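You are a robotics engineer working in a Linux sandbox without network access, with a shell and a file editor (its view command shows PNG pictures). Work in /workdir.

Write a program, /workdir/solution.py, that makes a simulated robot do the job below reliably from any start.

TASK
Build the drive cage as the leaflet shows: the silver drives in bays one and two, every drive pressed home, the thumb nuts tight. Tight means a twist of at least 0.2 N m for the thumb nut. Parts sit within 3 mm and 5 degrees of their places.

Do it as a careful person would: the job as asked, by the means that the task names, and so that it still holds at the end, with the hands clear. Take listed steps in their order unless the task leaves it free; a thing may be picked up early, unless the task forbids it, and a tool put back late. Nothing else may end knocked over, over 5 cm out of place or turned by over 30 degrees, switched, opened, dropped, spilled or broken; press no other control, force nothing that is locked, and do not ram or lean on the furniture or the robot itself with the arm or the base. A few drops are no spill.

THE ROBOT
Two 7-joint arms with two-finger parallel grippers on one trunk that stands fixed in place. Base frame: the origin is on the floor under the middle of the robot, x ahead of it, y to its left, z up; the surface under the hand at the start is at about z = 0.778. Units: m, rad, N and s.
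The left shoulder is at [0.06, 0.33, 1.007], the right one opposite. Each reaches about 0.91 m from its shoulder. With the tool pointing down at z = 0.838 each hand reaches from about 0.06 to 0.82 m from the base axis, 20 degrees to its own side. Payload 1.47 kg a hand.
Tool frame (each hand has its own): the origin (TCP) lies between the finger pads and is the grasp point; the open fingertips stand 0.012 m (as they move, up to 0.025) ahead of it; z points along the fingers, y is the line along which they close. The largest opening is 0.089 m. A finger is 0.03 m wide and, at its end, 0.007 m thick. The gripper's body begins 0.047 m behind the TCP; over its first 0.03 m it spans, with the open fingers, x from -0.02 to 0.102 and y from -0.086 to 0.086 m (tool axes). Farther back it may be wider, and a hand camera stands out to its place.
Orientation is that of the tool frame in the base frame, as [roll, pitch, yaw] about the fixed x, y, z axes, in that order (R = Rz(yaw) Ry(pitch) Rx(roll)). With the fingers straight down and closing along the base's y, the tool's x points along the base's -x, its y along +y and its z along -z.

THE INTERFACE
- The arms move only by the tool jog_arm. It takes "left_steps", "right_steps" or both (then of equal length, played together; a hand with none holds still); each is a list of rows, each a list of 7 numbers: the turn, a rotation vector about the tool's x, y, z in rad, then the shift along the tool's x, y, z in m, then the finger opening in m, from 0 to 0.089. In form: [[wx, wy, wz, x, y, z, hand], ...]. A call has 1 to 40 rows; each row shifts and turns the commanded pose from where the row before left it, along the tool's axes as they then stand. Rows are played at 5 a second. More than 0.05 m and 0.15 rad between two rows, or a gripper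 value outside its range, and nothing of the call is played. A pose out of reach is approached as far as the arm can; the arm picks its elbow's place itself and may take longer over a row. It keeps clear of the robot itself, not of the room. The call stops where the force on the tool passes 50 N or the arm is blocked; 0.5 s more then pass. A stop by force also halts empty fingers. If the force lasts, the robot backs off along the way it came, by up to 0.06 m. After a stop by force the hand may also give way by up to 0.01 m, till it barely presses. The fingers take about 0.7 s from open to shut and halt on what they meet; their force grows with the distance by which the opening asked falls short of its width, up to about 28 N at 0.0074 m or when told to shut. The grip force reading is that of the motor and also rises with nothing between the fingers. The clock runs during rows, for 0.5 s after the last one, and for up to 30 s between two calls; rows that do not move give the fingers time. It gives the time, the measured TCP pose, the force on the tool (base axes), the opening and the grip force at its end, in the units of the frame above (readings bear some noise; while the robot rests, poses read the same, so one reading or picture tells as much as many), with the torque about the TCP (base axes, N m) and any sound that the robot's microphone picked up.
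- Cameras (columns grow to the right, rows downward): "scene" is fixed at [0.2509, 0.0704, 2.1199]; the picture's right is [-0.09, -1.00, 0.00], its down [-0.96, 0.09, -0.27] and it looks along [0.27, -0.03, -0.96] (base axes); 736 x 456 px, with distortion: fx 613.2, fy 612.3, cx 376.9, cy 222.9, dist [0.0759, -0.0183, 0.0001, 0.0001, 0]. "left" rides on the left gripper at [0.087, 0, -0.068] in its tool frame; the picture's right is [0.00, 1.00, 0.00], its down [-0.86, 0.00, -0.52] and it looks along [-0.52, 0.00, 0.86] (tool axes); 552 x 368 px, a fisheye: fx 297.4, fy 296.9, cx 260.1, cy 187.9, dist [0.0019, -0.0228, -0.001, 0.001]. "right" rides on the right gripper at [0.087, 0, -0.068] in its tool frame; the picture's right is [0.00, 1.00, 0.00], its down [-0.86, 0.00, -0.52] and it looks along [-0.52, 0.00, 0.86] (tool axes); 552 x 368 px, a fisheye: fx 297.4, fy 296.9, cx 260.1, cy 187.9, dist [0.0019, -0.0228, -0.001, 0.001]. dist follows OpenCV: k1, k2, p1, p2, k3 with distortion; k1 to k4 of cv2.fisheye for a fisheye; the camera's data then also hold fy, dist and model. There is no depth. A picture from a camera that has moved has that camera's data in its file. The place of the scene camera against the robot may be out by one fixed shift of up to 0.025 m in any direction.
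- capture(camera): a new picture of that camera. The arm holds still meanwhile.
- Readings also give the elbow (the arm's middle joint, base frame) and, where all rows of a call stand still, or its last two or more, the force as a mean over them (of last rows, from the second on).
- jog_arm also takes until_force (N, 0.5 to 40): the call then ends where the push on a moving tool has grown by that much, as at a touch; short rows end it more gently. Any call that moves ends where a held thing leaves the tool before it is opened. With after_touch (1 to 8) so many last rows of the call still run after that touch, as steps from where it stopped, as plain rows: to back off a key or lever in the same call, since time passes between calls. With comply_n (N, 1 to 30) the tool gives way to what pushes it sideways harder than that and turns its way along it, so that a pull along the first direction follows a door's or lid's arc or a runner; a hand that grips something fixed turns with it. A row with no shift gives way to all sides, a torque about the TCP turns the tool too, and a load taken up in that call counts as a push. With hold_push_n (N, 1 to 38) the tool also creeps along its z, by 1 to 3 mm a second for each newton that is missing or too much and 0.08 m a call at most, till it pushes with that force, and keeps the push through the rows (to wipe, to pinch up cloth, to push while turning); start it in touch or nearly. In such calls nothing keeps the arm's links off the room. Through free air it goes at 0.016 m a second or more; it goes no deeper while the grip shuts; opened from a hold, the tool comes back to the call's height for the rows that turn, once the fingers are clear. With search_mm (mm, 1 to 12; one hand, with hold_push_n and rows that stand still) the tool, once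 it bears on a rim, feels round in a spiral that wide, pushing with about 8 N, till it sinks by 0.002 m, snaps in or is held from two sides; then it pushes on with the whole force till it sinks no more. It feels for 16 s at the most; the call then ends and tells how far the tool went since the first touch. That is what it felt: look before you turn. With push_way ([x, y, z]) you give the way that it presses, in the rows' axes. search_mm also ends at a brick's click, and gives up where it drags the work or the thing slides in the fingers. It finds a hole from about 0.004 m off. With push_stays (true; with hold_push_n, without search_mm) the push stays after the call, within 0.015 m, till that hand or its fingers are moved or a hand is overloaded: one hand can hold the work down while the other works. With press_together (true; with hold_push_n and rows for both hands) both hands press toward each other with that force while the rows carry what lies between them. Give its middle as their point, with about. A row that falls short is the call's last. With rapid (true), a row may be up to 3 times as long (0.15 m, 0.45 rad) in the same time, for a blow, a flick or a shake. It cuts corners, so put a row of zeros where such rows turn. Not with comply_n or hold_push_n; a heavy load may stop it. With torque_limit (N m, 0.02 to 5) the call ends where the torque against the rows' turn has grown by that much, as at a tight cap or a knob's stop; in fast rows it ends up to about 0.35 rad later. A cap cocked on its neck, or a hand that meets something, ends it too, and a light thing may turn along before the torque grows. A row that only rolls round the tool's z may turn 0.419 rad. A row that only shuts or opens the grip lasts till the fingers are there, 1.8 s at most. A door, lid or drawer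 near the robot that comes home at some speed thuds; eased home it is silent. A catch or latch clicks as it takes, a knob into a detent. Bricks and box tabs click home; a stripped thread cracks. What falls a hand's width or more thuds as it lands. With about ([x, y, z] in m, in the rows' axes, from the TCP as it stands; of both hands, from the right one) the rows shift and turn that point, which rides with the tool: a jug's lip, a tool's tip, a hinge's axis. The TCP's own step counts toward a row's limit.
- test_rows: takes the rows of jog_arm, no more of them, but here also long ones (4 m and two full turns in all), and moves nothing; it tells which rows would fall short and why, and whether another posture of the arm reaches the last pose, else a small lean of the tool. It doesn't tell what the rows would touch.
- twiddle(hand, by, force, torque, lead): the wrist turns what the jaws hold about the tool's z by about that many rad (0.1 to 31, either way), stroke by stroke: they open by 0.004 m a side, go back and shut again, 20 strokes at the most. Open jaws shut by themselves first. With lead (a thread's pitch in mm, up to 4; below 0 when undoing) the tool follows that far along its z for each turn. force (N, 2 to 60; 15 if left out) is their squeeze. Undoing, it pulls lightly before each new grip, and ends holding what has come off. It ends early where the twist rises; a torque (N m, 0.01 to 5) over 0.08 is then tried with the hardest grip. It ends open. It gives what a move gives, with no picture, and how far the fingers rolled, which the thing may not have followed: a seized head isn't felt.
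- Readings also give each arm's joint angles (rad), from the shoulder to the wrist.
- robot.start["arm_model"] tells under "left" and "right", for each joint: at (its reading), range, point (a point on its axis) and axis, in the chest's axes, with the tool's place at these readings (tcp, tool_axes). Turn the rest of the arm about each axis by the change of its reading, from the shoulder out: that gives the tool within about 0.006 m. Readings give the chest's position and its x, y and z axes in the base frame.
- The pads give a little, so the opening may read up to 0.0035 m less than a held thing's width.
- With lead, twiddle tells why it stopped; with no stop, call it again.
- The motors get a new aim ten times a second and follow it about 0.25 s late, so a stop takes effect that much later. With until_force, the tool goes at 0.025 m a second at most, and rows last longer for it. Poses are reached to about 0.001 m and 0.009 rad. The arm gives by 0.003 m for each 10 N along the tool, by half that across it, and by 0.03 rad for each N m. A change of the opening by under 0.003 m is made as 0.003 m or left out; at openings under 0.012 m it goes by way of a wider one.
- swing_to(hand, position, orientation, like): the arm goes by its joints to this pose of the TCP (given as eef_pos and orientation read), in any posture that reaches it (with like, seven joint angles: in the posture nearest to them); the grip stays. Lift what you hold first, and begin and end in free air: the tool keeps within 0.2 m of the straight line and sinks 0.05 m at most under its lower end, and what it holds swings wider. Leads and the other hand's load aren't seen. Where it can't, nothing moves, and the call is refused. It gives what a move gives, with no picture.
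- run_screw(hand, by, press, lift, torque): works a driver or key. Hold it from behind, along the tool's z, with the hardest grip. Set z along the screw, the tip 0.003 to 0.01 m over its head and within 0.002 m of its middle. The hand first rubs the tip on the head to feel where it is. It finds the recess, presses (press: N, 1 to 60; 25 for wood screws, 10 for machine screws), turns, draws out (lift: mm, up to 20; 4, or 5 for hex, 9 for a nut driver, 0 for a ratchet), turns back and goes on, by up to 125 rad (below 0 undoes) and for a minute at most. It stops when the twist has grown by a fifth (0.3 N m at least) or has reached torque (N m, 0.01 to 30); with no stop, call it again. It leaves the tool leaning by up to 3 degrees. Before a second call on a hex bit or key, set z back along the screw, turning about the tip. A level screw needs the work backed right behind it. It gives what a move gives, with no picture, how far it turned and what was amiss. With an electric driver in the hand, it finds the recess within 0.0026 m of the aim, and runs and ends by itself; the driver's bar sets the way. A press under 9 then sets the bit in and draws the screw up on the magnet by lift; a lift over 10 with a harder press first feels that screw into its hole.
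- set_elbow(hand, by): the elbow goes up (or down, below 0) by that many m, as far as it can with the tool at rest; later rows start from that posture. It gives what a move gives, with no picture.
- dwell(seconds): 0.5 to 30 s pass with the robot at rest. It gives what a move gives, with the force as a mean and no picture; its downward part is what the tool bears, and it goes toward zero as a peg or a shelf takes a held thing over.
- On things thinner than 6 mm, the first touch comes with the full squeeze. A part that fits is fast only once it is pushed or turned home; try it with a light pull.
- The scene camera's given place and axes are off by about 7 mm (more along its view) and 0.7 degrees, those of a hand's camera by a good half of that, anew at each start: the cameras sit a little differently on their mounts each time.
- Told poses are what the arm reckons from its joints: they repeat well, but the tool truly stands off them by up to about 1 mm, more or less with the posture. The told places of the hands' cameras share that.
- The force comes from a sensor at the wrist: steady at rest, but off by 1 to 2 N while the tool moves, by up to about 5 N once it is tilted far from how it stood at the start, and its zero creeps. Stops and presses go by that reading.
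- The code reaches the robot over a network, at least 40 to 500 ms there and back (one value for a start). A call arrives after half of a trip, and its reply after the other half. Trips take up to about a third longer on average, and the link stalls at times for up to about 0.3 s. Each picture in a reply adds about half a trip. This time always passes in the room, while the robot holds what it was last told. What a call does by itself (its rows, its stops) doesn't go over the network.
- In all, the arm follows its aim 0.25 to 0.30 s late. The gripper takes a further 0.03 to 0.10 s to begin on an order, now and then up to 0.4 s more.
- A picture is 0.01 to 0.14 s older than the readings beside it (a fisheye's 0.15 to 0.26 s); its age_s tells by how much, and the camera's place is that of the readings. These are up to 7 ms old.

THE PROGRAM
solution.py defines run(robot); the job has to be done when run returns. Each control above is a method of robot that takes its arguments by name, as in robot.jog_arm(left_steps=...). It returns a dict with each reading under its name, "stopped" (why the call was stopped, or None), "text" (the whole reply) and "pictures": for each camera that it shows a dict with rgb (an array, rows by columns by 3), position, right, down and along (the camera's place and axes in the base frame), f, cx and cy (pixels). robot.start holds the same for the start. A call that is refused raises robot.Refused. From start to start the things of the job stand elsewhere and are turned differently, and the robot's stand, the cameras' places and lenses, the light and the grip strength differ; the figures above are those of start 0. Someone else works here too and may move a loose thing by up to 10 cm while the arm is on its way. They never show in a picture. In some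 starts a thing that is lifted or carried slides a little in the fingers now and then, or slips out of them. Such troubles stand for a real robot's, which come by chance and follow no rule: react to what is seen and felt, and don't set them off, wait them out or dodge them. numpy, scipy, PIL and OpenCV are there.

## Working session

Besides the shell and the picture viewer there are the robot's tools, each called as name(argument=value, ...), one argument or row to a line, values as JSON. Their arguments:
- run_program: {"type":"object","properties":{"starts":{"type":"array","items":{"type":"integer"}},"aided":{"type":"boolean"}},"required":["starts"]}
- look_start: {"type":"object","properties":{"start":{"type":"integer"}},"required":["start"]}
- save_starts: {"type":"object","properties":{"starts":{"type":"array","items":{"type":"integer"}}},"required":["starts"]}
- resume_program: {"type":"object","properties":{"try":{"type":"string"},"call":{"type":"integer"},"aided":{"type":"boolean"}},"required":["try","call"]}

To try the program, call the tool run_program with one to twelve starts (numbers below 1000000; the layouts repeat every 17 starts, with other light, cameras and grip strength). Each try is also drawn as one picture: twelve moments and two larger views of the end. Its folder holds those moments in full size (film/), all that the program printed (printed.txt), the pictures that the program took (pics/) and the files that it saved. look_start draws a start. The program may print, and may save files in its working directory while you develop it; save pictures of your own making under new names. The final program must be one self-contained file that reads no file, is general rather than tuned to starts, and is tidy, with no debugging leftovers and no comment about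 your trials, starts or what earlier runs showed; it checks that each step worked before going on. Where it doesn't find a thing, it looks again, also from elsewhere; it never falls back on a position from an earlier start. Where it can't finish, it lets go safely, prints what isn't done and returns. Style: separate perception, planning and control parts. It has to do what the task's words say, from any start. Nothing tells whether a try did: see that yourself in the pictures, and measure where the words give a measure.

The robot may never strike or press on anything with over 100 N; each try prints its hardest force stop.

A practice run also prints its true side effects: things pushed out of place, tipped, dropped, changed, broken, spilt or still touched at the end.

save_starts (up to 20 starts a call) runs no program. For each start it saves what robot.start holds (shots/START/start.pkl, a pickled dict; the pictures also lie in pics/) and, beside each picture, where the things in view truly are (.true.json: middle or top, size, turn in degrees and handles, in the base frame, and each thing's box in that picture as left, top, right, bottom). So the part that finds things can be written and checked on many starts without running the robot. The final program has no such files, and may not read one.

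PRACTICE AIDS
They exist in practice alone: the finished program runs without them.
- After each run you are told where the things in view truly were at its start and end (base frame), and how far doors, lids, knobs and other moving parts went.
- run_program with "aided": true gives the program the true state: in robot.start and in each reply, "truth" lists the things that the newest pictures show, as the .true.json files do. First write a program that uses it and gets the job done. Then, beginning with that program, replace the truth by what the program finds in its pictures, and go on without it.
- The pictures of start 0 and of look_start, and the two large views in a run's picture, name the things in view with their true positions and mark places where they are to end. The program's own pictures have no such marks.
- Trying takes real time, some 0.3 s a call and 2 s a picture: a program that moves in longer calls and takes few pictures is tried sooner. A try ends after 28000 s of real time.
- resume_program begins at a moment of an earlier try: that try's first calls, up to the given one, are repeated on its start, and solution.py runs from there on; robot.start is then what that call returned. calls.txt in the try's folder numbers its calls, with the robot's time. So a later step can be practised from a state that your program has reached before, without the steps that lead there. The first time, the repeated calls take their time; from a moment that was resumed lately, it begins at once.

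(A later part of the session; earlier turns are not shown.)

run_program(
  starts=[0,1,3,4,5,6,7,8,9],
)

```text
start 0: the program ran to its end; ended at 51 s after 27 calls; force stops 0; side effects: none; picture: runs/007_start0/film.png
truly, at the start (base frame, m): cage floor middle [0.62, 0.027, 0.843], turned 172.0 degrees; backplane middle [0.755, 0.01, 0.793], turned -90.0 degrees; grooved wall middle [0.704, -0.195, 0.837], turned -90.0 degrees; grooved wall middle [0.756, -0.195, 0.837], turned 90.0 degrees; divider middle [0.59, 0.335, 0.822], turned -90.0 degrees; divider middle [0.59, 0.299, 0.822], turned -90.0 degrees; divider middle [0.59, 0.263, 0.822], turned -90.0 degrees; divider middle [0.59, 0.227, 0.822], turned -90.0 degrees; divider middle [0.59, 0.191, 0.822], turned -90.0 degrees; divider middle [0.59, 0.155, 0.822], turned -90.0 degrees; cage cover middle [0.597, -0.173, 0.792], turned -89.0 degrees; flash drive middle [0.715, 0.199, 0.832], turned -90.0 degrees; flash drive middle [0.715, 0.337, 0.832], turned -90.0 degrees; disk drive middle [0.715, 0.153, 0.832], turned -90.0 degrees; disk drive middle [0.715, 0.245, 0.832], turned -90.0 degrees; disk drive middle [0.715, 0.291, 0.832], turned -90.0 degrees
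truly, at the end (base frame, m): cage floor middle [0.62, 0.027, 0.843], turned 172.0 degrees; backplane middle [0.755, 0.01, 0.793], turned -90.0 degrees; grooved wall middle [0.704, -0.195, 0.837], turned -90.0 degrees; grooved wall middle [0.756, -0.195, 0.837], turned 90.0 degrees; divider middle [0.59, 0.335, 0.822], turned -90.0 degrees; divider middle [0.59, 0.299, 0.822], turned -90.0 degrees; divider middle [0.59, 0.263, 0.822], turned -90.0 degrees; divider middle [0.59, 0.227, 0.822], turned -90.0 degrees; divider middle [0.59, 0.191, 0.822], turned -90.0 degrees; divider middle [0.59, 0.155, 0.822], turned -90.0 degrees; cage cover middle [0.597, -0.173, 0.792], turned -89.0 degrees; flash drive middle [0.715, 0.199, 0.832], turned -90.0 degrees; flash drive middle [0.715, 0.337, 0.832], turned -90.0 degrees; disk drive middle [0.715, 0.153, 0.832], turned -90.0 degrees; disk drive middle [0.715, 0.245, 0.832], turned -90.0 degrees; disk drive middle [0.715, 0.291, 0.832], turned -90.0 degrees
[] 0.7
right go [ 0.4984 -0.072   1.13  ] err mm [-0.5 -0.6 -0.9] rot mrad [0. 0. 1.] w 0.0888 F [-0.1  0.  -0.3] T [ 0.   -0.04  0.01] stop None t 2.0 [] 0.73
swing left [0.4, 0.38, 1.1] want [-0.1465 -0.4484  0.      2.0903 -0.0001  1.4996 -0.1465] 0.0 got [-0.134, -0.449, -0.007, 2.091, -0.003, 1.497, -0.14] [0.4    0.38   1.0997] [-0.019, 0.3201, 1.2941] None 5.4 1.87
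swing right [0.45, -0.1, 1.1] want [ 0.5333 -0.0826  0.      1.7519 -0.      1.4723  0.5332] 0.0 got [0.499, -0.084, 0.035, 1.752, -0.002, 1.471, 0.536] [ 0.4494 -0.0997  1.1004] [0.0839, -0.315, 1.303] None 9.6 2.99
right to [ 0.45 -0.02  1.08] [0. 0. 0.] err [-0.2  0.2 -0.1] [-3.6 -1.  -1. ] w 0.0 g 22.0 F [ 0.3  0.2 -0.1] T [-0.03  0.04 -0.01] None 11.4 0.8 q3 0.115
shot 
right to [ 0.64 -0.05  1.06] [ 0. 30.  0.] err [-0.2  0.3 -0.1] [ 1.4  3.6 -2.2] w 0.0 g 22.5 F [-0.1  0.3  0.1] T [-0.04 -0.01 -0.04] None 13.7 1.3 q3 0.023
shot 
right to [ 0.66 -0.35  1.06] [ 0. 30.  0.] err [0.5 0.2 0.2] [ 3.1  1.6 -1.2] w 0.0 g 22.3 F [-0.1  0.1  0.1] T [-0.01 -0.02 -0.03] None 16.6 1.7 q3 -0.171
shot 
right to [ 0.46 -0.35  1.08] [0. 0. 0.] err [0.1 0.3 0.3] [ 3.6 -4.   0. ] w 0.0 g 22.0 F [0.1 0.2 0.1] T [-0.02  0.01  0.  ] None 19.1 1.2 q3 -0.19
shot 
right to [ 0.5  -0.2   1.02] [90.  0.  0.] err [ 0.3 -0.2  0.4] [-2.  -1.6 -1.8] w 0.0 g 21.9 F [-0.1  0.3 -0.2] T [-0.04 -0.02 -0.01] None 22.9 1.9 q3 -0.12
shot 
right to [ 0.5  -0.2   1.02] [-90.   0.   0.] err [0.7 0.3 0.8] [-1.   3.6  3.8] w 0.0 g 21.7 F [-0.1  0.2  0.3] T [-0.02 -0.01  0.  ] None 29.4 3.2 q3 -0.01
shot 
right to [ 0.4  -0.33  1.1 ] [0. 0. 0.] err [ 0.  -0.6  1. ] [ 5.6 -6.   0. ] w 0.0 g 22.5 F [ 0.5  0.5 -0.2] T [-0.07  0.07  0.  ] None 32.7 2.1 q3 -0.312
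left to [0.66 0.33 1.06] [ 0. 30.  0.] err [-0.5  0.4 -0.2] [ 0.5 -0.4  3.3] w 0.0 g 22.8 F [ 0.   0.1 -0.4] T [ 0.   -0.02 -0.01] None 35.3 1.3 q3 0.073
shot 
left to [0.64 0.08 1.06] [ 0. 30.  0.] err [-0.2  0.1 -0.4] [ 0.4 -1.4  3.2] w 0.0 g 22.6 F [-0.1  0.1  0. ] T [-0.01  0.01  0.  ] None 37.9 1.8 q3 0.253
shot 
left to [0.45 0.15 1.08] [0. 0. 0.] err [-0.4  0.8 -0.2] [-0.6 -4.  -2. ] w 0.0 g 23.5 F [ 0.  -0.1 -0.1] T [0.03 0.01 0.  ] None 40.4 1.6 q3 0.225
shot 
left to [0.52 0.22 1.02] [90.  0.  0.] err [-0.3  0.4 -0.3] [-3.   3.6  1.2] w 0.0 g 22.3 F [0. 0. 0.] T [0.   0.   0.01] None 44.3 2.4 q3 0.201
shot 
left to [0.52 0.22 1.02] [-90.   0.   0.] err [ 0.2  1.1 -0.2] [2.  0.4 3.8] w 0.0 g 22.3 F [0.1 0.1 0. ] T [-0.01  0.02  0.  ] None 50.8 4.2 q3 0.169
shot

start 1: the program ran to its end; ended at 56 s after 27 calls; force stops 0; side effects: none; picture: runs/007_start1/film.png
truly, at the start (base frame, m): cage floor middle [0.381, -0.001, 0.843], turned -98.0 degrees; backplane middle [0.657, 0.013, 0.793], turned -91.0 degrees; grooved wall middle [0.604, -0.195, 0.837], turned -90.0 degrees; grooved wall middle [0.656, -0.195, 0.837], turned 90.0 degrees; divider middle [0.49, 0.335, 0.822], turned -90.0 degrees; divider middle [0.49, 0.299, 0.822], turned -90.0 degrees; divider middle [0.49, 0.263, 0.822], turned -90.0 degrees; divider middle [0.49, 0.227, 0.822], turned -90.0 degrees; divider middle [0.49, 0.191, 0.822], turned -90.0 degrees; divider middle [0.49, 0.155, 0.822], turned -90.0 degrees; cage cover middle [0.405, -0.255, 0.792], turned -157.0 degrees; flash drive middle [0.615, 0.199, 0.832], turned -90.0 degrees; flash drive middle [0.615, 0.337, 0.832], turned -90.0 degrees; disk drive middle [0.615, 0.153, 0.832], turned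 -90.0 degrees; disk drive middle [0.615, 0.245, 0.832], turned -90.0 degrees; disk drive middle [0.615, 0.291, 0.832], turned -90.0 degrees
truly, at the end (base frame, m): cage floor middle [0.381, -0.001, 0.843], turned -98.0 degrees; backplane middle [0.657, 0.013, 0.793], turned -91.0 degrees; grooved wall middle [0.604, -0.195, 0.837], turned -90.0 degrees; grooved wall middle [0.656, -0.195, 0.837], turned 90.0 degrees; divider middle [0.49, 0.335, 0.822], turned -90.0 degrees; divider middle [0.49, 0.299, 0.822], turned -90.0 degrees; divider middle [0.49, 0.263, 0.822], turned -90.0 degrees; divider middle [0.49, 0.227, 0.822], turned -90.0 degrees; divider middle [0.49, 0.191, 0.822], turned -90.0 degrees; divider middle [0.49, 0.155, 0.822], turned -90.0 degrees; cage cover middle [0.405, -0.255, 0.792], turned -157.0 degrees; flash drive middle [0.615, 0.199, 0.832], turned -90.0 degrees; flash drive middle [0.615, 0.337, 0.832], turned -90.0 degrees; disk drive middle [0.615, 0.153, 0.832], turned -90.0 degrees; disk drive middle [0.615, 0.245, 0.832], turned -90.0 degrees; disk drive middle [0.615, 0.291, 0.832], turned -90.0 degrees
right go [ 0.4557 -0.0828  1.13  ] err mm [ 0.  -0.2 -0.6] rot mrad [ 0. -0. -1.] w 0.0888 F [ 0.1  0.1 -0.2] T [-0.01  0.01  0.  ] stop None t 2.6 [] 0.83
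swing left [0.4, 0.38, 1.1] want [-0.1458 -0.4476  0.      2.0896 -0.0001  1.4995 -0.1459] 0.0 got [-0.14, -0.449, -0.003, 2.089, -0.002, 1.501, -0.145] [0.3997 0.3797 1.1001] [-0.0191, 0.3189, 1.2942] None 6.9 2.13
swing right [0.45, -0.1, 1.1] want [ 0.5329 -0.0822  0.      1.7513  0.0001  1.4725  0.5328] 0.0 got [0.368, -0.082, 0.157, 1.749, 0.01, 1.475, 0.522] [ 0.45   -0.0999  1.1   ] [0.0829, -0.3119, 1.3031] None 11.2 2.94
right to [ 0.45 -0.02  1.08] [0. 0. 0.] err [ 0.   0.5 -0.2] [-3.6  2.   2. ] w 0.0 g 22.3 F [ 0.  -0.2  0.1] T [0.03 0.   0.  ] None 13.2 1.0 q3 0.243
shot 
right to [ 0.64 -0.05  1.06] [ 0. 30.  0.] err [-0.1  0.  -0.4] [-0.5  1.6  1.7] w 0.0 g 23.0 F [ 1.7 -1.4 -0.6] T [0.18 0.16 0.11] None 15.7 1.2 q3 0.143
shot 
right to [ 0.66 -0.35  1.06] [ 0. 30.  0.] err [0.3 0.1 0.1] [-0.5  1.6  1.7] w 0.0 g 22.5 F [ 2.1 -1.2 -0.7] T [0.16 0.21 0.09] None 18.9 1.7 q3 -0.061
shot 
right to [ 0.46 -0.35  1.08] [0. 0. 0.] err [0.2 0.2 0.4] [-3.6 -2.   2. ] w 0.0 g 22.7 F [-0.2 -0.2  0.1] T [ 0.03 -0.03 -0.01] None 21.6 1.6 q3 -0.054
shot 
right to [ 0.5  -0.2   1.02] [90.  0.  0.] err [ 0.2 -0.2  0.6] [ 0.  -1.6  2.2] w 0.0 g 22.2 F [-0.1 -0.2 -0.1] T [ 0.02 -0.02  0.  ] None 25.8 2.1 q3 0.023
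shot 
right to [ 0.5  -0.2   1.02] [-90.   0.   0.] err [ 0.7 -0.1  0.6] [-0.  -0.6 -1.2] w 0.0 g 22.9 F [-0.3 -0.1 -0.1] T [ 0.01 -0.06  0.  ] None 32.5 3.2 q3 0.115
shot 
right to [ 0.4  -0.33  1.1 ] [0. 0. 0.] err [ 0.1 -0.6  0.9] [-0.4 -0.   5. ] w 0.0 g 23.3 F [-0.3  0.3 -0.3] T [-0.04 -0.03  0.  ] None 36.1 2.2 q3 -0.206
left to [0.66 0.33 1.06] [ 0. 30.  0.] err [ 0.2  0.1 -0.4] [ 0.4 -1.4  2.2] w 0.0 g 22.7 F [ 0.3 -0.3  0.2] T [0.   0.02 0.  ] None 38.8 1.8 q3 0.08
shot 
left to [0.64 0.08 1.06] [ 0. 30.  0.] err [-0.4  0.6 -0.4] [ 0.4 -1.4  2.2] w 0.0 g 23.0 F [ 0.2 -0.4  0. ] T [ 0.02 -0.02  0.03] None 41.8 1.5 q3 0.26
shot 
left to [0.45 0.15 1.08] [0. 0. 0.] err [-0.4  0.2 -0.1] [ 0.6 -0.  -2. ] w 0.0 g 22.8 F [ 0.2 -0.5  0.1] T [0.07 0.03 0.01] None 44.5 1.9 q3 0.232
shot 
left to [0.52 0.22 1.02] [90.  0.  0.] err [0.2 0.4 0. ] [2.  3.6 0.2] w 0.0 g 22.6 F [-0.2 -0.3  0.1] T [ 0.04 -0.03  0.01] None 48.7 2.8 q3 0.206
shot 
left to [0.52 0.22 1.02] [-90.   0.   0.] err [-0.1  0.7 -0.3] [ 2.  -0.4  3.8] w 0.0 g 22.7 F [-0.1 -0.1 -0.1] T [ 0.01 -0.02  0.01] None 55.4 4.9 q3 0.175
shot

start 3: the program ran to its end; ended at 56 s after 27 calls; force stops 0; side effects: none; picture: runs/007_start3/film.png
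truly, at the start (base frame, m): cage floor middle [0.612, -0.056, 0.843], turned 91.0 degrees; backplane middle [0.755, -0.04, 0.793], turned -90.0 degrees; grooved wall middle [0.704, -0.245, 0.837], turned -90.0 degrees; grooved wall middle [0.756, -0.245, 0.837], turned 90.0 degrees; divider middle [0.59, 0.285, 0.822], turned -90.0 degrees; divider middle [0.59, 0.249, 0.822], turned -90.0 degrees; divider middle [0.59, 0.213, 0.822], turned -90.0 degrees; divider middle [0.59, 0.177, 0.822], turned -90.0 degrees; divider middle [0.59, 0.141, 0.822], turned -90.0 degrees; divider middle [0.59, 0.105, 0.822], turned -90.0 degrees; cage cover middle [0.627, -0.441, 0.792], turned -149.0 degrees; flash drive middle [0.715, 0.149, 0.832], turned -90.0 degrees; flash drive middle [0.715, 0.287, 0.832], turned -90.0 degrees; disk drive middle [0.715, 0.103, 0.832], turned -90.0 degrees; disk drive middle [0.715, 0.195, 0.832], turned -90.0 degrees; disk drive middle [0.715, 0.241, 0.832], turned -90.0 degrees
truly, at the end (base frame, m): cage floor middle [0.612, -0.056, 0.843], turned 91.0 degrees; backplane middle [0.755, -0.04, 0.793], turned -90.0 degrees; grooved wall middle [0.704, -0.245, 0.837], turned -90.0 degrees; grooved wall middle [0.756, -0.245, 0.837], turned 90.0 degrees; divider middle [0.59, 0.285, 0.822], turned -90.0 degrees; divider middle [0.59, 0.249, 0.822], turned -90.0 degrees; divider middle [0.59, 0.213, 0.822], turned -90.0 degrees; divider middle [0.59, 0.177, 0.822], turned -90.0 degrees; divider middle [0.59, 0.141, 0.822], turned -90.0 degrees; divider middle [0.59, 0.105, 0.822], turned -90.0 degrees; cage cover middle [0.627, -0.441, 0.792], turned -149.0 degrees; flash drive middle [0.715, 0.149, 0.832], turned -90.0 degrees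; flash drive middle [0.715, 0.287, 0.832], turned -90.0 degrees; disk drive middle [0.715, 0.103, 0.832], turned -90.0 degrees; disk drive middle [0.715, 0.195, 0.832], turned -90.0 degrees; disk drive middle [0.715, 0.241, 0.832], turned -90.0 degrees
ght go [ 0.4398 -0.1454  1.13  ] err mm [0.1 0.3 0.2] rot mrad [ 0. -0. -1.] w 0.0888 F [ 0.1  0.1 -0.1] T [-0.02  0.01  0.  ] stop None t 2.8 [] 0.85
swing left [0.4, 0.38, 1.1] want [-0.1463 -0.4474  0.      2.0894  0.      1.4996 -0.1464] 0.0 got [-0.133, -0.443, -0.01, 2.084, -0.003, 1.504, -0.14] [0.4005 0.3803 1.1004] [-0.0171, 0.3199, 1.2941] None 6.2 1.6
swing right [0.45, -0.1, 1.1] want [ 0.5329 -0.0817  0.      1.7508  0.0001  1.4725  0.533 ] 0.0 got [0.63, -0.084, -0.093, 1.752, -0.009, 1.471, 0.538] [ 0.45   -0.1004  1.1005] [0.085, -0.3181, 1.3029] None 10.5 2.9
right to [ 0.45 -0.02  1.08] [0. 0. 0.] err [0.2 0.  0.1] [-0.4 -2.   2. ] w 0.0 g 19.3 F [ 0.   0.  -0.1] T [ 0.   -0.02  0.  ] None 12.4 0.9 q3 -0.016
shot 
right to [ 0.64 -0.05  1.06] [ 0. 30.  0.] err [0.1 0.3 0.1] [-0.4 -1.4 -4.2] w 0.0 g 19.3 F [-0.1  0.  -0.2] T [-0.01 -0.03 -0.01] None 15.0 1.7 q3 0.002
shot 
right to [ 0.66 -0.35  1.06] [ 0. 30.  0.] err [ 0.3  0.2 -0.3] [ 0.4 -0.4  0.2] w 0.0 g 19.8 F [-0.2  0.  -0.2] T [ 0.   -0.04  0.  ] None 18.2 2.0 q3 -0.194
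shot 
right to [ 0.46 -0.35  1.08] [0. 0. 0.] err [0.3 0.1 0.3] [-1.6 -4.  -0. ] w 0.0 g 19.6 F [ 0.   0.1 -0.4] T [-0.02  0.    0.  ] None 21.1 1.9 q3 -0.162
shot 
right to [ 0.5  -0.2   1.02] [90.  0.  0.] err [ 0.5 -0.2 -0.1] [ 0.  -0.6  0.2] w 0.0 g 19.5 F [ 0.  -0.1 -0.1] T [ 0.   -0.01 -0.01] None 25.3 2.9 q3 -0.094
shot 
right to [ 0.5  -0.2   1.02] [-90.   0.   0.] err [0.3 0.3 0.3] [-2.   0.4  1.8] w 0.0 g 19.5 F [-0.1  0.2 -0.2] T [-0.03 -0.01 -0.01] None 32.1 4.8 q3 0.017
shot 
right to [ 0.4  -0.33  1.1 ] [0. 0. 0.] err [ 0.3 -0.2  0.5] [-3.6  2.   2. ] w 0.0 g 18.7 F [-0.3  0.6 -0.1] T [-0.08 -0.04 -0.01] None 35.7 2.5 q3 -0.305
left to [0.66 0.33 1.06] [ 0. 30.  0.] err [0.  0.1 0.3] [-1.4 -1.4 -0.8] w 0.0 g 20.2 F [-0.7 -0.6 -0.2] T [ 0.09 -0.1   0.02] None 38.4 1.5 q3 0.072
shot 
left to [0.64 0.08 1.06] [ 0. 30.  0.] err [-0.2  0.1 -0.3] [-3.1 -1.4  0.2] w 0.0 g 20.8 F [-0.3 -0.4 -0.2] T [ 0.05 -0.06  0.  ] None 41.4 1.9 q3 0.251
shot 
left to [0.45 0.15 1.08] [0. 0. 0.] err [0.2 0.5 0. ] [ 1.6 -0.  -2. ] w 0.0 g 21.0 F [ 0.3 -0.2 -0.1] T [0.03 0.05 0.  ] None 44.2 1.9 q3 0.225
shot 
left to [0.52 0.22 1.02] [90.  0.  0.] err [-0.1  0.6 -0.2] [ 3.   1.6 -1.8] w 0.0 g 20.8 F [ 0.2 -0.2  0.1] T [ 0.03  0.03 -0.01] None 48.5 2.5 q3 0.199
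shot 
left to [0.52 0.22 1.02] [-90.   0.   0.] err [-0.2  0.4 -0.3] [ 5.  -1.6  3.8] w 0.0 g 20.8 F [0.2 0.4 0.1] T [-0.06  0.04  0.  ] None 55.3 4.4 q3 0.168
shot

start 4: the program ran to its end; ended at 54 s after 27 calls; force stops 0; side effects: none; picture: runs/007_start4/film.png
truly, at the start (base frame, m): cage floor middle [0.506, 0.078, 0.843], turned 6.0 degrees; backplane middle [0.66, 0.049, 0.793], turned -79.0 degrees; grooved wall middle [0.604, -0.145, 0.837], turned -90.0 degrees; grooved wall middle [0.656, -0.145, 0.837], turned 90.0 degrees; divider middle [0.49, 0.385, 0.822], turned -90.0 degrees; divider middle [0.49, 0.349, 0.822], turned -90.0 degrees; divider middle [0.49, 0.313, 0.822], turned -90.0 degrees; divider middle [0.49, 0.277, 0.822], turned -90.0 degrees; divider middle [0.49, 0.241, 0.822], turned -90.0 degrees; divider middle [0.49, 0.205, 0.822], turned -90.0 degrees; cage cover middle [0.504, -0.192, 0.792], turned -81.0 degrees; flash drive middle [0.615, 0.249, 0.832], turned -90.0 degrees; flash drive middle [0.615, 0.387, 0.832], turned -90.0 degrees; disk drive middle [0.615, 0.203, 0.832], turned -90.0 degrees; disk drive middle [0.615, 0.295, 0.832], turned -90.0 degrees; disk drive middle [0.615, 0.341, 0.832], turned -90.0 degrees
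truly, at the end (base frame, m): cage floor middle [0.506, 0.078, 0.843], turned 6.0 degrees; backplane middle [0.66, 0.049, 0.793], turned -79.0 degrees; grooved wall middle [0.604, -0.145, 0.837], turned -90.0 degrees; grooved wall middle [0.656, -0.145, 0.837], turned 90.0 degrees; divider middle [0.49, 0.385, 0.822], turned -90.0 degrees; divider middle [0.49, 0.349, 0.822], turned -90.0 degrees; divider middle [0.49, 0.313, 0.822], turned -90.0 degrees; divider middle [0.49, 0.277, 0.822], turned -90.0 degrees; divider middle [0.49, 0.241, 0.822], turned -90.0 degrees; divider middle [0.49, 0.205, 0.822], turned -90.0 degrees; cage cover middle [0.504, -0.192, 0.792], turned -81.0 degrees; flash drive middle [0.615, 0.249, 0.832], turned -90.0 degrees; flash drive middle [0.615, 0.387, 0.832], turned -90.0 degrees; disk drive middle [0.615, 0.203, 0.832], turned -90.0 degrees; disk drive middle [0.615, 0.295, 0.832], turned -90.0 degrees; disk drive middle [0.615, 0.341, 0.832], turned -90.0 degrees
 -0.0212  1.13  ] err mm [ 0.  -0.1 -0.4] rot mrad [-0.0008 -2.      0.    ] w 0.0887 F [ 0.4 -0.2  0. ] T [0.04 0.06 0.01] stop None t 1.9 [] 0.6
swing left [0.4, 0.38, 1.1] want [-0.1463 -0.4486  0.      2.0905  0.0001  1.4996 -0.1464] 0.0 got [-0.134, -0.447, -0.01, 2.089, -0.002, 1.501, -0.141] [0.4002 0.3799 1.0997] [-0.0179, 0.3199, 1.294] None 5.7 2.19
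swing right [0.45, -0.1, 1.1] want [ 0.5333 -0.0824  0.      1.752   0.0001  1.4722  0.5333] 0.0 got [0.386, -0.087, 0.14, 1.756, 0.01, 1.468, 0.522] [ 0.4496 -0.1     1.1001] [0.0821, -0.313, 1.3031] None 9.9 2.6
right to [ 0.45 -0.02  1.08] [0. 0. 0.] err [-0.2  0.3 -0.1] [ 0.6 -3.   2. ] w 0.0 g 23.1 F [ 0.1 -0.2  0.2] T [0.03 0.02 0.  ] None 11.8 1.2 q3 0.223
shot 
right to [ 0.64 -0.05  1.06] [ 0. 30.  0.] err [-0.1  0.  -0.2] [-0.5  1.6 -2.3] w 0.0 g 22.3 F [ 0.  -0.3  0.1] T [ 0.04 -0.01  0.04] None 14.3 1.4 q3 0.126
shot 
right to [ 0.66 -0.35  1.06] [ 0. 30.  0.] err [-0.1 -0.1  0.3] [-0.5  1.6 -2.3] w 0.0 g 22.8 F [ 0.1 -0.3  0.1] T [0.02 0.01 0.04] None 17.5 1.7 q3 -0.079
shot 
right to [ 0.46 -0.35  1.08] [0. 0. 0.] err [ 0.3 -0.2  0.5] [-1.6 -0.   1. ] w 0.0 g 23.0 F [-0.2 -0.1  0.1] T [ 0.03 -0.03  0.  ] None 20.2 1.7 q3 -0.068
shot 
right to [ 0.5  -0.2   1.02] [90.  0.  0.] err [ 0.6 -0.4  0.1] [ 0.   1.6 -3.8] w 0.0 g 22.8 F [-0.2  0.   0.2] T [ 0.   -0.03  0.  ] None 24.4 2.8 q3 0.007
shot 
right to [ 0.5  -0.2   1.02] [-90.   0.   0.] err [0.5 0.1 0.4] [-0.  -2.6 -1.2] w 0.0 g 21.8 F [-0.4  0.   0.2] T [ 0.01 -0.06  0.  ] None 31.1 4.2 q3 0.103
shot 
right to [ 0.4  -0.33  1.1 ] [0. 0. 0.] err [ 0.6 -0.4  1. ] [-1.6  4.   0. ] w 0.0 g 23.2 F [-0.1  0.1 -0.1] T [-0.02 -0.02  0.  ] None 34.6 2.6 q3 -0.216
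left to [0.66 0.33 1.06] [ 0. 30.  0.] err [0.1 0.3 0.2] [ 3.1 -0.4 -0.2] w 0.0 g 22.6 F [-0.1  0.3 -0.1] T [-0.07 -0.01  0.  ] None 37.3 1.6 q3 0.073
shot 
left to [0.64 0.08 1.06] [ 0. 30.  0.] err [-0.3  0.1 -0.6] [-0.4 -0.4 -2.2] w 0.0 g 22.7 F [-0.1  0.2  0.3] T [-0.03  0.01  0.01] None 40.2 2.2 q3 0.251
shot 
left to [0.45 0.15 1.08] [0. 0. 0.] err [0.4 0.8 0.3] [-1.6  0.  -4. ] w 0.0 g 22.6 F [-0.3  0.2  0.2] T [-0.03 -0.05 -0.01] None 43.0 1.9 q3 0.223
shot 
left to [0.52 0.22 1.02] [90.  0.  0.] err [ 0.   0.4 -0.5] [ 0.   1.6 -1.8] w 0.0 g 22.5 F [-0.1  0.2  0.1] T [-0.04 -0.04 -0.01] None 47.1 2.1 q3 0.199
shot 
left to [0.52 0.22 1.02] [-90.   0.   0.] err [ 0.1  0.9 -0.1] [ 2.  -3.6  1.8] w 0.0 g 22.8 F [-0.1 -0.2  0.4] T [ 0.03 -0.02  0.  ] None 53.9 3.5 q3 0.169
shot

start 5: the program ran to its end; ended at 54 s after 27 calls; force stops 0; side effects: none; picture: runs/007_start5/film.png
truly, at the start (base frame, m): cage floor middle [0.446, 0.1, 0.843], turned 171.0 degrees; backplane middle [0.712, 0.097, 0.793], turned -95.0 degrees; grooved wall middle [0.654, -0.095, 0.837], turned -90.0 degrees; grooved wall middle [0.706, -0.095, 0.837], turned 90.0 degrees; divider middle [0.54, 0.435, 0.822], turned -90.0 degrees; divider middle [0.54, 0.399, 0.822], turned -90.0 degrees; divider middle [0.54, 0.363, 0.822], turned -90.0 degrees; divider middle [0.54, 0.327, 0.822], turned -90.0 degrees; divider middle [0.54, 0.291, 0.822], turned -90.0 degrees; divider middle [0.54, 0.255, 0.822], turned -90.0 degrees; cage cover middle [0.472, -0.083, 0.792], turned -98.0 degrees; flash drive middle [0.665, 0.299, 0.832], turned -90.0 degrees; flash drive middle [0.665, 0.437, 0.832], turned -90.0 degrees; disk drive middle [0.665, 0.253, 0.832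], turned -90.0 degrees; disk drive middle [0.665, 0.345, 0.832], turned -90.0 degrees; disk drive middle [0.665, 0.391, 0.832], turned -90.0 degrees
truly, at the end (base frame, m): cage floor middle [0.446, 0.1, 0.843], turned 171.0 degrees; backplane middle [0.712, 0.097, 0.793], turned -95.0 degrees; grooved wall middle [0.654, -0.095, 0.837], turned -90.0 degrees; grooved wall middle [0.706, -0.095, 0.837], turned 90.0 degrees; divider middle [0.54, 0.435, 0.822], turned -90.0 degrees; divider middle [0.54, 0.399, 0.822], turned -90.0 degrees; divider middle [0.54, 0.363, 0.822], turned -90.0 degrees; divider middle [0.54, 0.327, 0.822], turned -90.0 degrees; divider middle [0.54, 0.291, 0.822], turned -90.0 degrees; divider middle [0.54, 0.255, 0.822], turned -90.0 degrees; cage cover middle [0.472, -0.083, 0.792], turned -98.0 degrees; flash drive middle [0.665, 0.299, 0.832], turned -90.0 degrees; flash drive middle [0.665, 0.437, 0.832], turned -90.0 degrees; disk drive middle [0.665, 0.253, 0.832], turned -90.0 degrees; disk drive middle [0.665, 0.345, 0.832], turned -90.0 degrees; disk drive middle [0.665, 0.391, 0.832], turned -90.0 degrees
op None t 0.8 [] 0.48
right go [0.3916 0.0052 1.13  ] err mm [-0.1  0.  -0.4] rot mrad [0. 0. 0.] w 0.0887 F [0.2 0.2 0.2] T [-0.02  0.03  0.  ] stop None t 1.7 [] 0.51
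swing left [0.4, 0.38, 1.1] want [-0.146  -0.4475  0.      2.0897 -0.0001  1.4993 -0.146 ] 0.0 got [-0.138, -0.445, -0.005, 2.086, -0.003, 1.503, -0.141] [0.4001 0.3801 1.1004] [-0.018, 0.319, 1.294] None 5.1 1.81
swing right [0.45, -0.1, 1.1] want [ 0.5326 -0.0824  0.      1.7515  0.      1.4725  0.5325] 0.0 got [0.499, -0.08, 0.031, 1.749, 0.005, 1.475, 0.525] [ 0.45   -0.0998  1.1001] [0.085, -0.315, 1.3032] None 9.2 3.04
right to [ 0.45 -0.02  1.08] [0. 0. 0.] err [-0.1  0.5  0. ] [ 0.4 -2.   0. ] w 0.0 g 23.0 F [ 0.  -0.2  0. ] T [ 0.04 -0.01  0.  ] None 11.1 1.2 q3 0.112
shot 
right to [ 0.64 -0.05  1.06] [ 0. 30.  0.] err [-0.1 -0.3  0.3] [-0.4 -0.4 -2.2] w 0.0 g 22.8 F [0.3 0.  0.2] T [0.   0.06 0.  ] None 13.6 1.6 q3 0.021
shot 
right to [ 0.66 -0.35  1.06] [ 0. 30.  0.] err [-0.2 -0.2 -0.1] [-0.4 -0.4 -2.2] w 0.0 g 22.4 F [ 0.1 -0.1 -0.1] T [0.01 0.01 0.01] None 16.7 2.0 q3 -0.175
shot 
right to [ 0.46 -0.35  1.08] [0. 0. 0.] err [0.1 0.1 0.2] [ 0.6 -5.   0. ] w 0.0 g 22.6 F [0.1 0.3 0.5] T [-0.04  0.02  0.  ] None 19.5 1.4 q3 -0.199
shot 
right to [ 0.5  -0.2   1.02] [90.  0.  0.] err [0.3 0.2 0.2] [ 0.   3.6 -3.8] w 0.0 g 22.5 F [0.3 0.2 0.1] T [-0.03  0.04  0.  ] None 23.6 2.5 q3 -0.133
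shot 
right to [ 0.5  -0.2   1.02] [-90.   0.   0.] err [ 0.5 -0.4  0. ] [ 0.  -3.6  1.8] w 0.0 g 22.8 F [0.3 0.  0.1] T [0.   0.04 0.  ] None 30.4 4.1 q3 -0.017
shot 
right to [ 0.4  -0.33  1.1 ] [0. 0. 0.] err [ 0.6 -0.3  0.7] [-0.4 -2.   2. ] w 0.0 g 22.5 F [ 0.5  0.3 -0.1] T [-0.04  0.08  0.01] None 34.0 2.5 q3 -0.309
left to [0.66 0.33 1.06] [ 0. 30.  0.] err [-0.5  0.5 -0.5] [ 0.5 -1.4  0.3] w 0.0 g 22.7 F [ 0.4 -0.4  0.2] T [0.06 0.07 0.03] None 36.7 1.6 q3 0.075
shot 
left to [0.64 0.08 1.06] [ 0. 30.  0.] err [-0.1  0.5 -0.1] [ 0.5 -1.4  0.3] w 0.0 g 23.0 F [ 0.7 -0.4  0.1] T [0.06 0.08 0.04] None 39.7 2.1 q3 0.255
shot 
left to [0.45 0.15 1.08] [0. 0. 0.] err [ 0.   0.7 -0.2] [-0.6  2.  -2. ] w 0.0 g 23.1 F [ 0.   0.  -0.3] T [0.01 0.   0.  ] None 42.4 1.5 q3 0.229
shot 
left to [0.52 0.22 1.02] [90.  0.  0.] err [-0.4  0.7 -0.6] [ 2.   1.6 -1.8] w 0.0 g 22.9 F [ 0.1  0.2 -0.2] T [-0.02  0.02  0.  ] None 46.6 2.7 q3 0.202
shot 
left to [0.52 0.22 1.02] [-90.   0.   0.] err [-0.4  0.8 -0.3] [-0.  -3.6 -0.2] w 0.0 g 22.8 F [0.2 0.1 0.1] T [-0.01  0.02  0.  ] None 53.3 4.6 q3 0.169
shot

start 6: the program ran to its end; ended at 52 s after 27 calls; force stops 0; side effects: none; picture: runs/007_start6/film.png
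truly, at the start (base frame, m): cage floor middle [0.39, 0.059, 0.843], turned 96.0 degrees; backplane middle [0.655, 0.06, 0.793], turned -90.0 degrees; grooved wall middle [0.604, -0.145, 0.837], turned -90.0 degrees; grooved wall middle [0.656, -0.145, 0.837], turned 90.0 degrees; divider middle [0.49, 0.385, 0.822], turned -90.0 degrees; divider middle [0.49, 0.349, 0.822], turned -90.0 degrees; divider middle [0.49, 0.313, 0.822], turned -90.0 degrees; divider middle [0.49, 0.277, 0.822], turned -90.0 degrees; divider middle [0.49, 0.241, 0.822], turned -90.0 degrees; divider middle [0.49, 0.205, 0.822], turned -90.0 degrees; cage cover middle [0.426, -0.133, 0.792], turned -2.0 degrees; flash drive middle [0.615, 0.249, 0.832], turned -90.0 degrees; flash drive middle [0.615, 0.387, 0.832], turned -90.0 degrees; disk drive middle [0.615, 0.203, 0.832], turned -90.0 degrees; disk drive middle [0.615, 0.295, 0.832], turned -90.0 degrees; disk drive middle [0.615, 0.341, 0.832], turned -90.0 degrees
truly, at the end (base frame, m): cage floor middle [0.39, 0.059, 0.843], turned 96.0 degrees; backplane middle [0.655, 0.06, 0.793], turned -90.0 degrees; grooved wall middle [0.604, -0.145, 0.837], turned -90.0 degrees; grooved wall middle [0.656, -0.145, 0.837], turned 90.0 degrees; divider middle [0.49, 0.385, 0.822], turned -90.0 degrees; divider middle [0.49, 0.349, 0.822], turned -90.0 degrees; divider middle [0.49, 0.313, 0.822], turned -90.0 degrees; divider middle [0.49, 0.277, 0.822], turned -90.0 degrees; divider middle [0.49, 0.241, 0.822], turned -90.0 degrees; divider middle [0.49, 0.205, 0.822], turned -90.0 degrees; cage cover middle [0.426, -0.133, 0.792], turned -2.0 degrees; flash drive middle [0.615, 0.249, 0.832], turned -90.0 degrees; flash drive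 middle [0.615, 0.387, 0.832], turned -90.0 degrees; disk drive middle [0.615, 0.203, 0.832], turned -90.0 degrees; disk drive middle [0.615, 0.295, 0.832], turned -90.0 degrees; disk drive middle [0.615, 0.341, 0.832], turned -90.0 degrees
 go [ 0.3834 -0.0798  1.13  ] err mm [-0.3 -0.5  0.1] rot mrad [-0.0032 -2.      0.    ] w 0.0888 F [-0.2  0.  -0.1] T [ 0.   -0.02  0.  ] stop None t 2.2 [] 0.59
swing left [0.4, 0.38, 1.1] want [-0.1456 -0.4473  0.      2.0888  0.0001  1.5    -0.1457] 0.0 got [-0.141, -0.45, -0.005, 2.093, -0.002, 1.496, -0.145] [0.4    0.3802 1.0999] [-0.0201, 0.3192, 1.2939] None 6.1 2.55
swing right [0.45, -0.1, 1.1] want [ 0.5329 -0.0824  0.      1.751  -0.      1.473   0.5329] 0.0 got [0.461, -0.086, 0.068, 1.756, 0.009, 1.47, 0.525] [ 0.4495 -0.0999  1.1002] [0.083, -0.3149, 1.303] None 10.3 2.72
right to [ 0.45 -0.02  1.08] [0. 0. 0.] err [-0.2  0.2  0. ] [-0.6  0.   0. ] w 0.0 g 23.3 F [ 0.1 -0.1 -0.3] T [0.02 0.02 0.  ] None 12.1 1.2 q3 0.15
shot 
right to [ 0.64 -0.05  1.06] [ 0. 30.  0.] err [-0.4 -0.5 -0.1] [-0.4 -2.4 -2.2] w 0.0 g 22.7 F [ 1.3  1.1 -0.5] T [-0.16  0.16 -0.09] None 14.4 1.3 q3 -0.031
shot 
right to [ 0.66 -0.35  1.06] [ 0. 30.  0.] err [ 0.  -0.1 -0.4] [-1.4 -3.4 -2.8] w 0.0 g 23.1 F [ 1.2  1.5 -0.5] T [-0.22  0.15 -0.13] None 17.3 1.7 q3 -0.222
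shot 
right to [ 0.46 -0.35  1.08] [0. 0. 0.] err [ 0.3 -0.1  0.2] [-1.6 -2.  -2. ] w 0.0 g 22.5 F [ 0.2 -0.3 -0.3] T [0.04 0.04 0.  ] None 19.9 1.5 q3 -0.187
shot 
right to [ 0.5  -0.2   1.02] [90.  0.  0.] err [0.4 0.5 0.2] [-2.  -0.6  0.2] w 0.0 g 22.8 F [-0.1  0.1 -0.6] T [-0.01 -0.02  0.  ] None 23.8 2.7 q3 -0.117
shot 
right to [ 0.5  -0.2   1.02] [-90.   0.   0.] err [0.8 0.2 0.5] [3.  3.6 3.8] w 0.0 g 22.9 F [ 0.2 -0.1  0. ] T [0.01 0.03 0.  ] None 30.3 3.6 q3 -0.012
shot 
right to [ 0.4  -0.33  1.1 ] [0. 0. 0.] err [-0.1 -0.2  0.9] [ 0.6  1.  -0. ] w 0.0 g 22.6 F [ 0.   0.1 -0.6] T [ 0.    0.01 -0.01] None 33.6 2.4 q3 -0.337
left to [0.66 0.33 1.06] [ 0. 30.  0.] err [-0.3 -0.1 -0.2] [ 3.1 -0.4  1.8] w 0.0 g 19.8 F [0.1 0.3 0.3] T [ 0.    0.06 -0.02] None 36.3 1.9 q3 0.08
shot 
left to [0.64 0.08 1.06] [ 0. 30.  0.] err [-0.4  0.4 -0.1] [ 3.1 -0.4  1.8] w 0.0 g 19.4 F [0.1 0.  0. ] T [0.05 0.03 0.  ] None 39.0 1.9 q3 0.26
shot 
left to [0.45 0.15 1.08] [0. 0. 0.] err [-0.6  0.2 -0.6] [-3.6  0.  -2. ] w 0.0 g 19.9 F [ 0.3 -0.3 -0.1] T [0.07 0.04 0.  ] None 41.5 1.6 q3 0.23
shot 
left to [0.52 0.22 1.02] [90.  0.  0.] err [-0.1  0.8  0.3] [-2.   1.6 -3.8] w 0.0 g 19.5 F [0.  0.2 0.2] T [-0.02  0.01  0.  ] None 45.4 2.7 q3 0.206
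shot 
left to [0.52 0.22 1.02] [-90.   0.   0.] err [-0.1  0.5  0.5] [ 4.  -3.6  5.8] w 0.0 g 19.8 F [-0.1 -0.1  0.2] T [ 0.   -0.02  0.  ] None 52.0 4.4 q3 0.175
shot

start 7: the program ran to its end; ended at 56 s after 27 calls; force stops 0; side effects: none; picture: runs/007_start7/film.png
truly, at the start (base frame, m): cage floor middle [0.469, 0.056, 0.843], turned 4.0 degrees; backplane middle [0.652, 0.024, 0.793], turned -85.0 degrees; grooved wall middle [0.604, -0.195, 0.837], turned -90.0 degrees; grooved wall middle [0.656, -0.195, 0.837], turned 90.0 degrees; divider middle [0.49, 0.335, 0.822], turned -90.0 degrees; divider middle [0.49, 0.299, 0.822], turned -90.0 degrees; divider middle [0.49, 0.263, 0.822], turned -90.0 degrees; divider middle [0.49, 0.227, 0.822], turned -90.0 degrees; divider middle [0.49, 0.191, 0.822], turned -90.0 degrees; divider middle [0.49, 0.155, 0.822], turned -90.0 degrees; cage cover middle [0.353, -0.216, 0.792], turned 133.0 degrees; flash drive middle [0.615, 0.199, 0.832], turned -90.0 degrees; flash drive middle [0.615, 0.337, 0.832], turned -90.0 degrees; disk drive middle [0.615, 0.153, 0.832], turned -90.0 degrees; disk drive middle [0.615, 0.245, 0.832], turned -90.0 degrees; disk drive middle [0.615, 0.291, 0.832], turned -90.0 degrees
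truly, at the end (base frame, m): cage floor middle [0.469, 0.056, 0.843], turned 4.0 degrees; backplane middle [0.652, 0.024, 0.793], turned -85.0 degrees; grooved wall middle [0.604, -0.195, 0.837], turned -90.0 degrees; grooved wall middle [0.656, -0.195, 0.837], turned 90.0 degrees; divider middle [0.49, 0.335, 0.822], turned -90.0 degrees; divider middle [0.49, 0.299, 0.822], turned -90.0 degrees; divider middle [0.49, 0.263, 0.822], turned -90.0 degrees; divider middle [0.49, 0.227, 0.822], turned -90.0 degrees; divider middle [0.49, 0.191, 0.822], turned -90.0 degrees; divider middle [0.49, 0.155, 0.822], turned -90.0 degrees; cage cover middle [0.353, -0.216, 0.792], turned 133.0 degrees; flash drive middle [0.615, 0.199, 0.832], turned -90.0 degrees; flash drive middle [0.615, 0.337, 0.832], turned -90.0 degrees; disk drive middle [0.615, 0.153, 0.832], turned -90.0 degrees; disk drive middle [0.615, 0.245, 0.832], turned -90.0 degrees; disk drive middle [0.615, 0.291, 0.832], turned -90.0 degrees
0.9 [] 0.42
right go [ 0.3907 -0.0328  1.13  ] err mm [-0.1 -0.3 -0.8] rot mrad [0. 0. 0.] w 0.0887 F [ 0.2  0.  -0.4] T [-0.01  0.04  0.  ] stop None t 2.0 [] 0.67
swing left [0.4, 0.38, 1.1] want [-0.1462 -0.4475  0.      2.0893 -0.0001  1.4999 -0.1464] 0.0 got [-0.166, -0.45, 0.016, 2.089, 0.007, 1.501, -0.155] [0.3995 0.3796 1.1006] [-0.0189, 0.3159, 1.2939] None 6.0 2.08
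swing right [0.45, -0.1, 1.1] want [ 0.5329 -0.0825  0.      1.7515 -0.0001  1.4727  0.5329] 0.0 got [0.394, -0.08, 0.129, 1.747, 0.01, 1.477, 0.525] [ 0.4502 -0.1005  1.1002] [0.0839, -0.313, 1.303] None 10.2 2.83
right to [ 0.45 -0.02  1.08] [0. 0. 0.] err [-0.2  0.5 -0.2] [-0.6 -4.  -0. ] w 0.0 g 22.3 F [ 0.1 -0.3  0.1] T [0.03 0.02 0.  ] None 12.2 1.1 q3 0.215
shot 
right to [ 0.64 -0.05  1.06] [ 0. 30.  0.] err [ 0.   0.  -0.5] [ 3.1  1.6 -1.2] w 0.0 g 21.8 F [ 0.  -0.1  0.2] T [0.01 0.03 0.01] None 14.9 1.6 q3 0.117
shot 
right to [ 0.66 -0.35  1.06] [ 0. 30.  0.] err [ 0.2 -0.2  0.1] [ 4.   1.6 -0.7] w 0.0 g 21.9 F [-0.1 -0.1  0.1] T [0.   0.01 0.  ] None 18.2 2.1 q3 -0.086
shot 
right to [ 0.46 -0.35  1.08] [0. 0. 0.] err [0.3 0.2 0.3] [ 1.6 -4.   2. ] w 0.0 g 21.4 F [0.  0.  0.1] T [-0.01  0.02  0.  ] None 21.1 1.4 q3 -0.077
shot 
right to [ 0.5  -0.2   1.02] [90.  0.  0.] err [ 0.7  0.1 -0.1] [-3.   0.4 -3.8] w 0.0 g 22.0 F [-0.1 -0.3  0. ] T [ 0.03 -0.01  0.01] None 25.3 2.6 q3 0.002
shot 
right to [ 0.5  -0.2   1.02] [-90.   0.   0.] err [0.8 0.2 0.3] [-3.   1.6  3.8] w 0.0 g 22.1 F [ 0.  -0.1  0. ] T [-0.01  0.02  0.  ] None 32.2 3.8 q3 0.096
shot 
right to [ 0.4  -0.33  1.1 ] [0. 0. 0.] err [ 0.3 -0.2  0.9] [-0.6 -0.   3. ] w 0.0 g 21.7 F [ 0.1  0.1 -0.1] T [-0.02  0.01  0.  ] None 36.0 2.8 q3 -0.225
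left to [0.66 0.33 1.06] [ 0. 30.  0.] err [-0.6  0.5 -0.1] [-0.5 -2.4 -1.3] w 0.0 g 21.7 F [ 0.1 -0.5  0.2] T [0.11 0.01 0.02] None 38.8 2.0 q3 0.103
shot 
left to [0.64 0.08 1.06] [ 0. 30.  0.] err [ 0.1  0.3 -0.3] [-0.5 -2.4 -1.3] w 0.0 g 21.5 F [ 0.4 -0.5 -0.1] T [0.11 0.03 0.01] None 41.9 1.9 q3 0.279
shot 
left to [0.45 0.15 1.08] [0. 0. 0.] err [-0.1  0.6  0.2] [ 1.6 -6.  -3. ] w 0.0 g 21.0 F [ 0.3 -0.5  0.4] T [0.08 0.04 0.  ] None 44.8 2.1 q3 0.251
shot 
left to [0.52 0.22 1.02] [90.  0.  0.] err [-0.2  0.4  0.1] [ 2.  -0.4  0.2] w 0.0 g 21.1 F [ 0.4 -0.5  0.5] T [0.08 0.06 0.  ] None 49.0 2.7 q3 0.225
shot 
left to [0.52 0.22 1.02] [-90.   0.   0.] err [-0.3  0.2 -0.1] [-2.  -3.6  3.8] w 0.0 g 21.1 F [ 0.5 -0.8  0.1] T [0.13 0.07 0.  ] None 55.9 5.1 q3 0.188
shot

start 8: the program ran to its end; ended at 51 s after 27 calls; force stops 0; side effects: none; picture: runs/007_start8/film.png
truly, at the start (base frame, m): cage floor middle [0.488, 0.025, 0.843], turned -71.0 degrees; backplane middle [0.655, 0.003, 0.793], turned -92.0 degrees; grooved wall middle [0.604, -0.195, 0.837], turned -90.0 degrees; grooved wall middle [0.656, -0.195, 0.837], turned 90.0 degrees; divider middle [0.49, 0.335, 0.822], turned -90.0 degrees; divider middle [0.49, 0.299, 0.822], turned -90.0 degrees; divider middle [0.49, 0.263, 0.822], turned -90.0 degrees; divider middle [0.49, 0.227, 0.822], turned -90.0 degrees; divider middle [0.49, 0.191, 0.822], turned -90.0 degrees; divider middle [0.49, 0.155, 0.822], turned -90.0 degrees; cage cover middle [0.346, -0.16, 0.792], turned 8.0 degrees; flash drive middle [0.615, 0.199, 0.832], turned -90.0 degrees; flash drive middle [0.615, 0.337, 0.832], turned -90.0 degrees; disk drive middle [0.615, 0.153, 0.832], turned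 -90.0 degrees; disk drive middle [0.615, 0.245, 0.832], turned -90.0 degrees; disk drive middle [0.615, 0.291, 0.832], turned -90.0 degrees
truly, at the end (base frame, m): cage floor middle [0.488, 0.025, 0.843], turned -71.0 degrees; backplane middle [0.655, 0.003, 0.793], turned -92.0 degrees; grooved wall middle [0.604, -0.195, 0.837], turned -90.0 degrees; grooved wall middle [0.656, -0.195, 0.837], turned 90.0 degrees; divider middle [0.49, 0.335, 0.822], turned -90.0 degrees; divider middle [0.49, 0.299, 0.822], turned -90.0 degrees; divider middle [0.49, 0.263, 0.822], turned -90.0 degrees; divider middle [0.49, 0.227, 0.822], turned -90.0 degrees; divider middle [0.49, 0.191, 0.822], turned -90.0 degrees; divider middle [0.49, 0.155, 0.822], turned -90.0 degrees; cage cover middle [0.346, -0.16, 0.792], turned 8.0 degrees; flash drive middle [0.615, 0.199, 0.832], turned -90.0 degrees; flash drive middle [0.615, 0.337, 0.832], turned -90.0 degrees; disk drive middle [0.615, 0.153, 0.832], turned -90.0 degrees; disk drive middle [0.615, 0.245, 0.832], turned -90.0 degrees; disk drive middle [0.615, 0.291, 0.832], turned -90.0 degrees
stop None t 1.0 [] 0.6
right go [ 0.3852 -0.072   1.13  ] err mm [-0.2 -0.4 -0.2] rot mrad [0. 0. 0.] w 0.0889 F [ 0.2 -0.3 -0.4] T [0.05 0.04 0.  ] stop None t 1.8 [] 0.51
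swing left [0.4, 0.38, 1.1] want [-0.1461 -0.4474  0.      2.0895  0.      1.4996 -0.1461] 0.0 got [-0.14, -0.445, -0.005, 2.087, -0.003, 1.503, -0.141] [0.3999 0.3801 1.1004] [-0.0182, 0.319, 1.294] None 5.2 1.89
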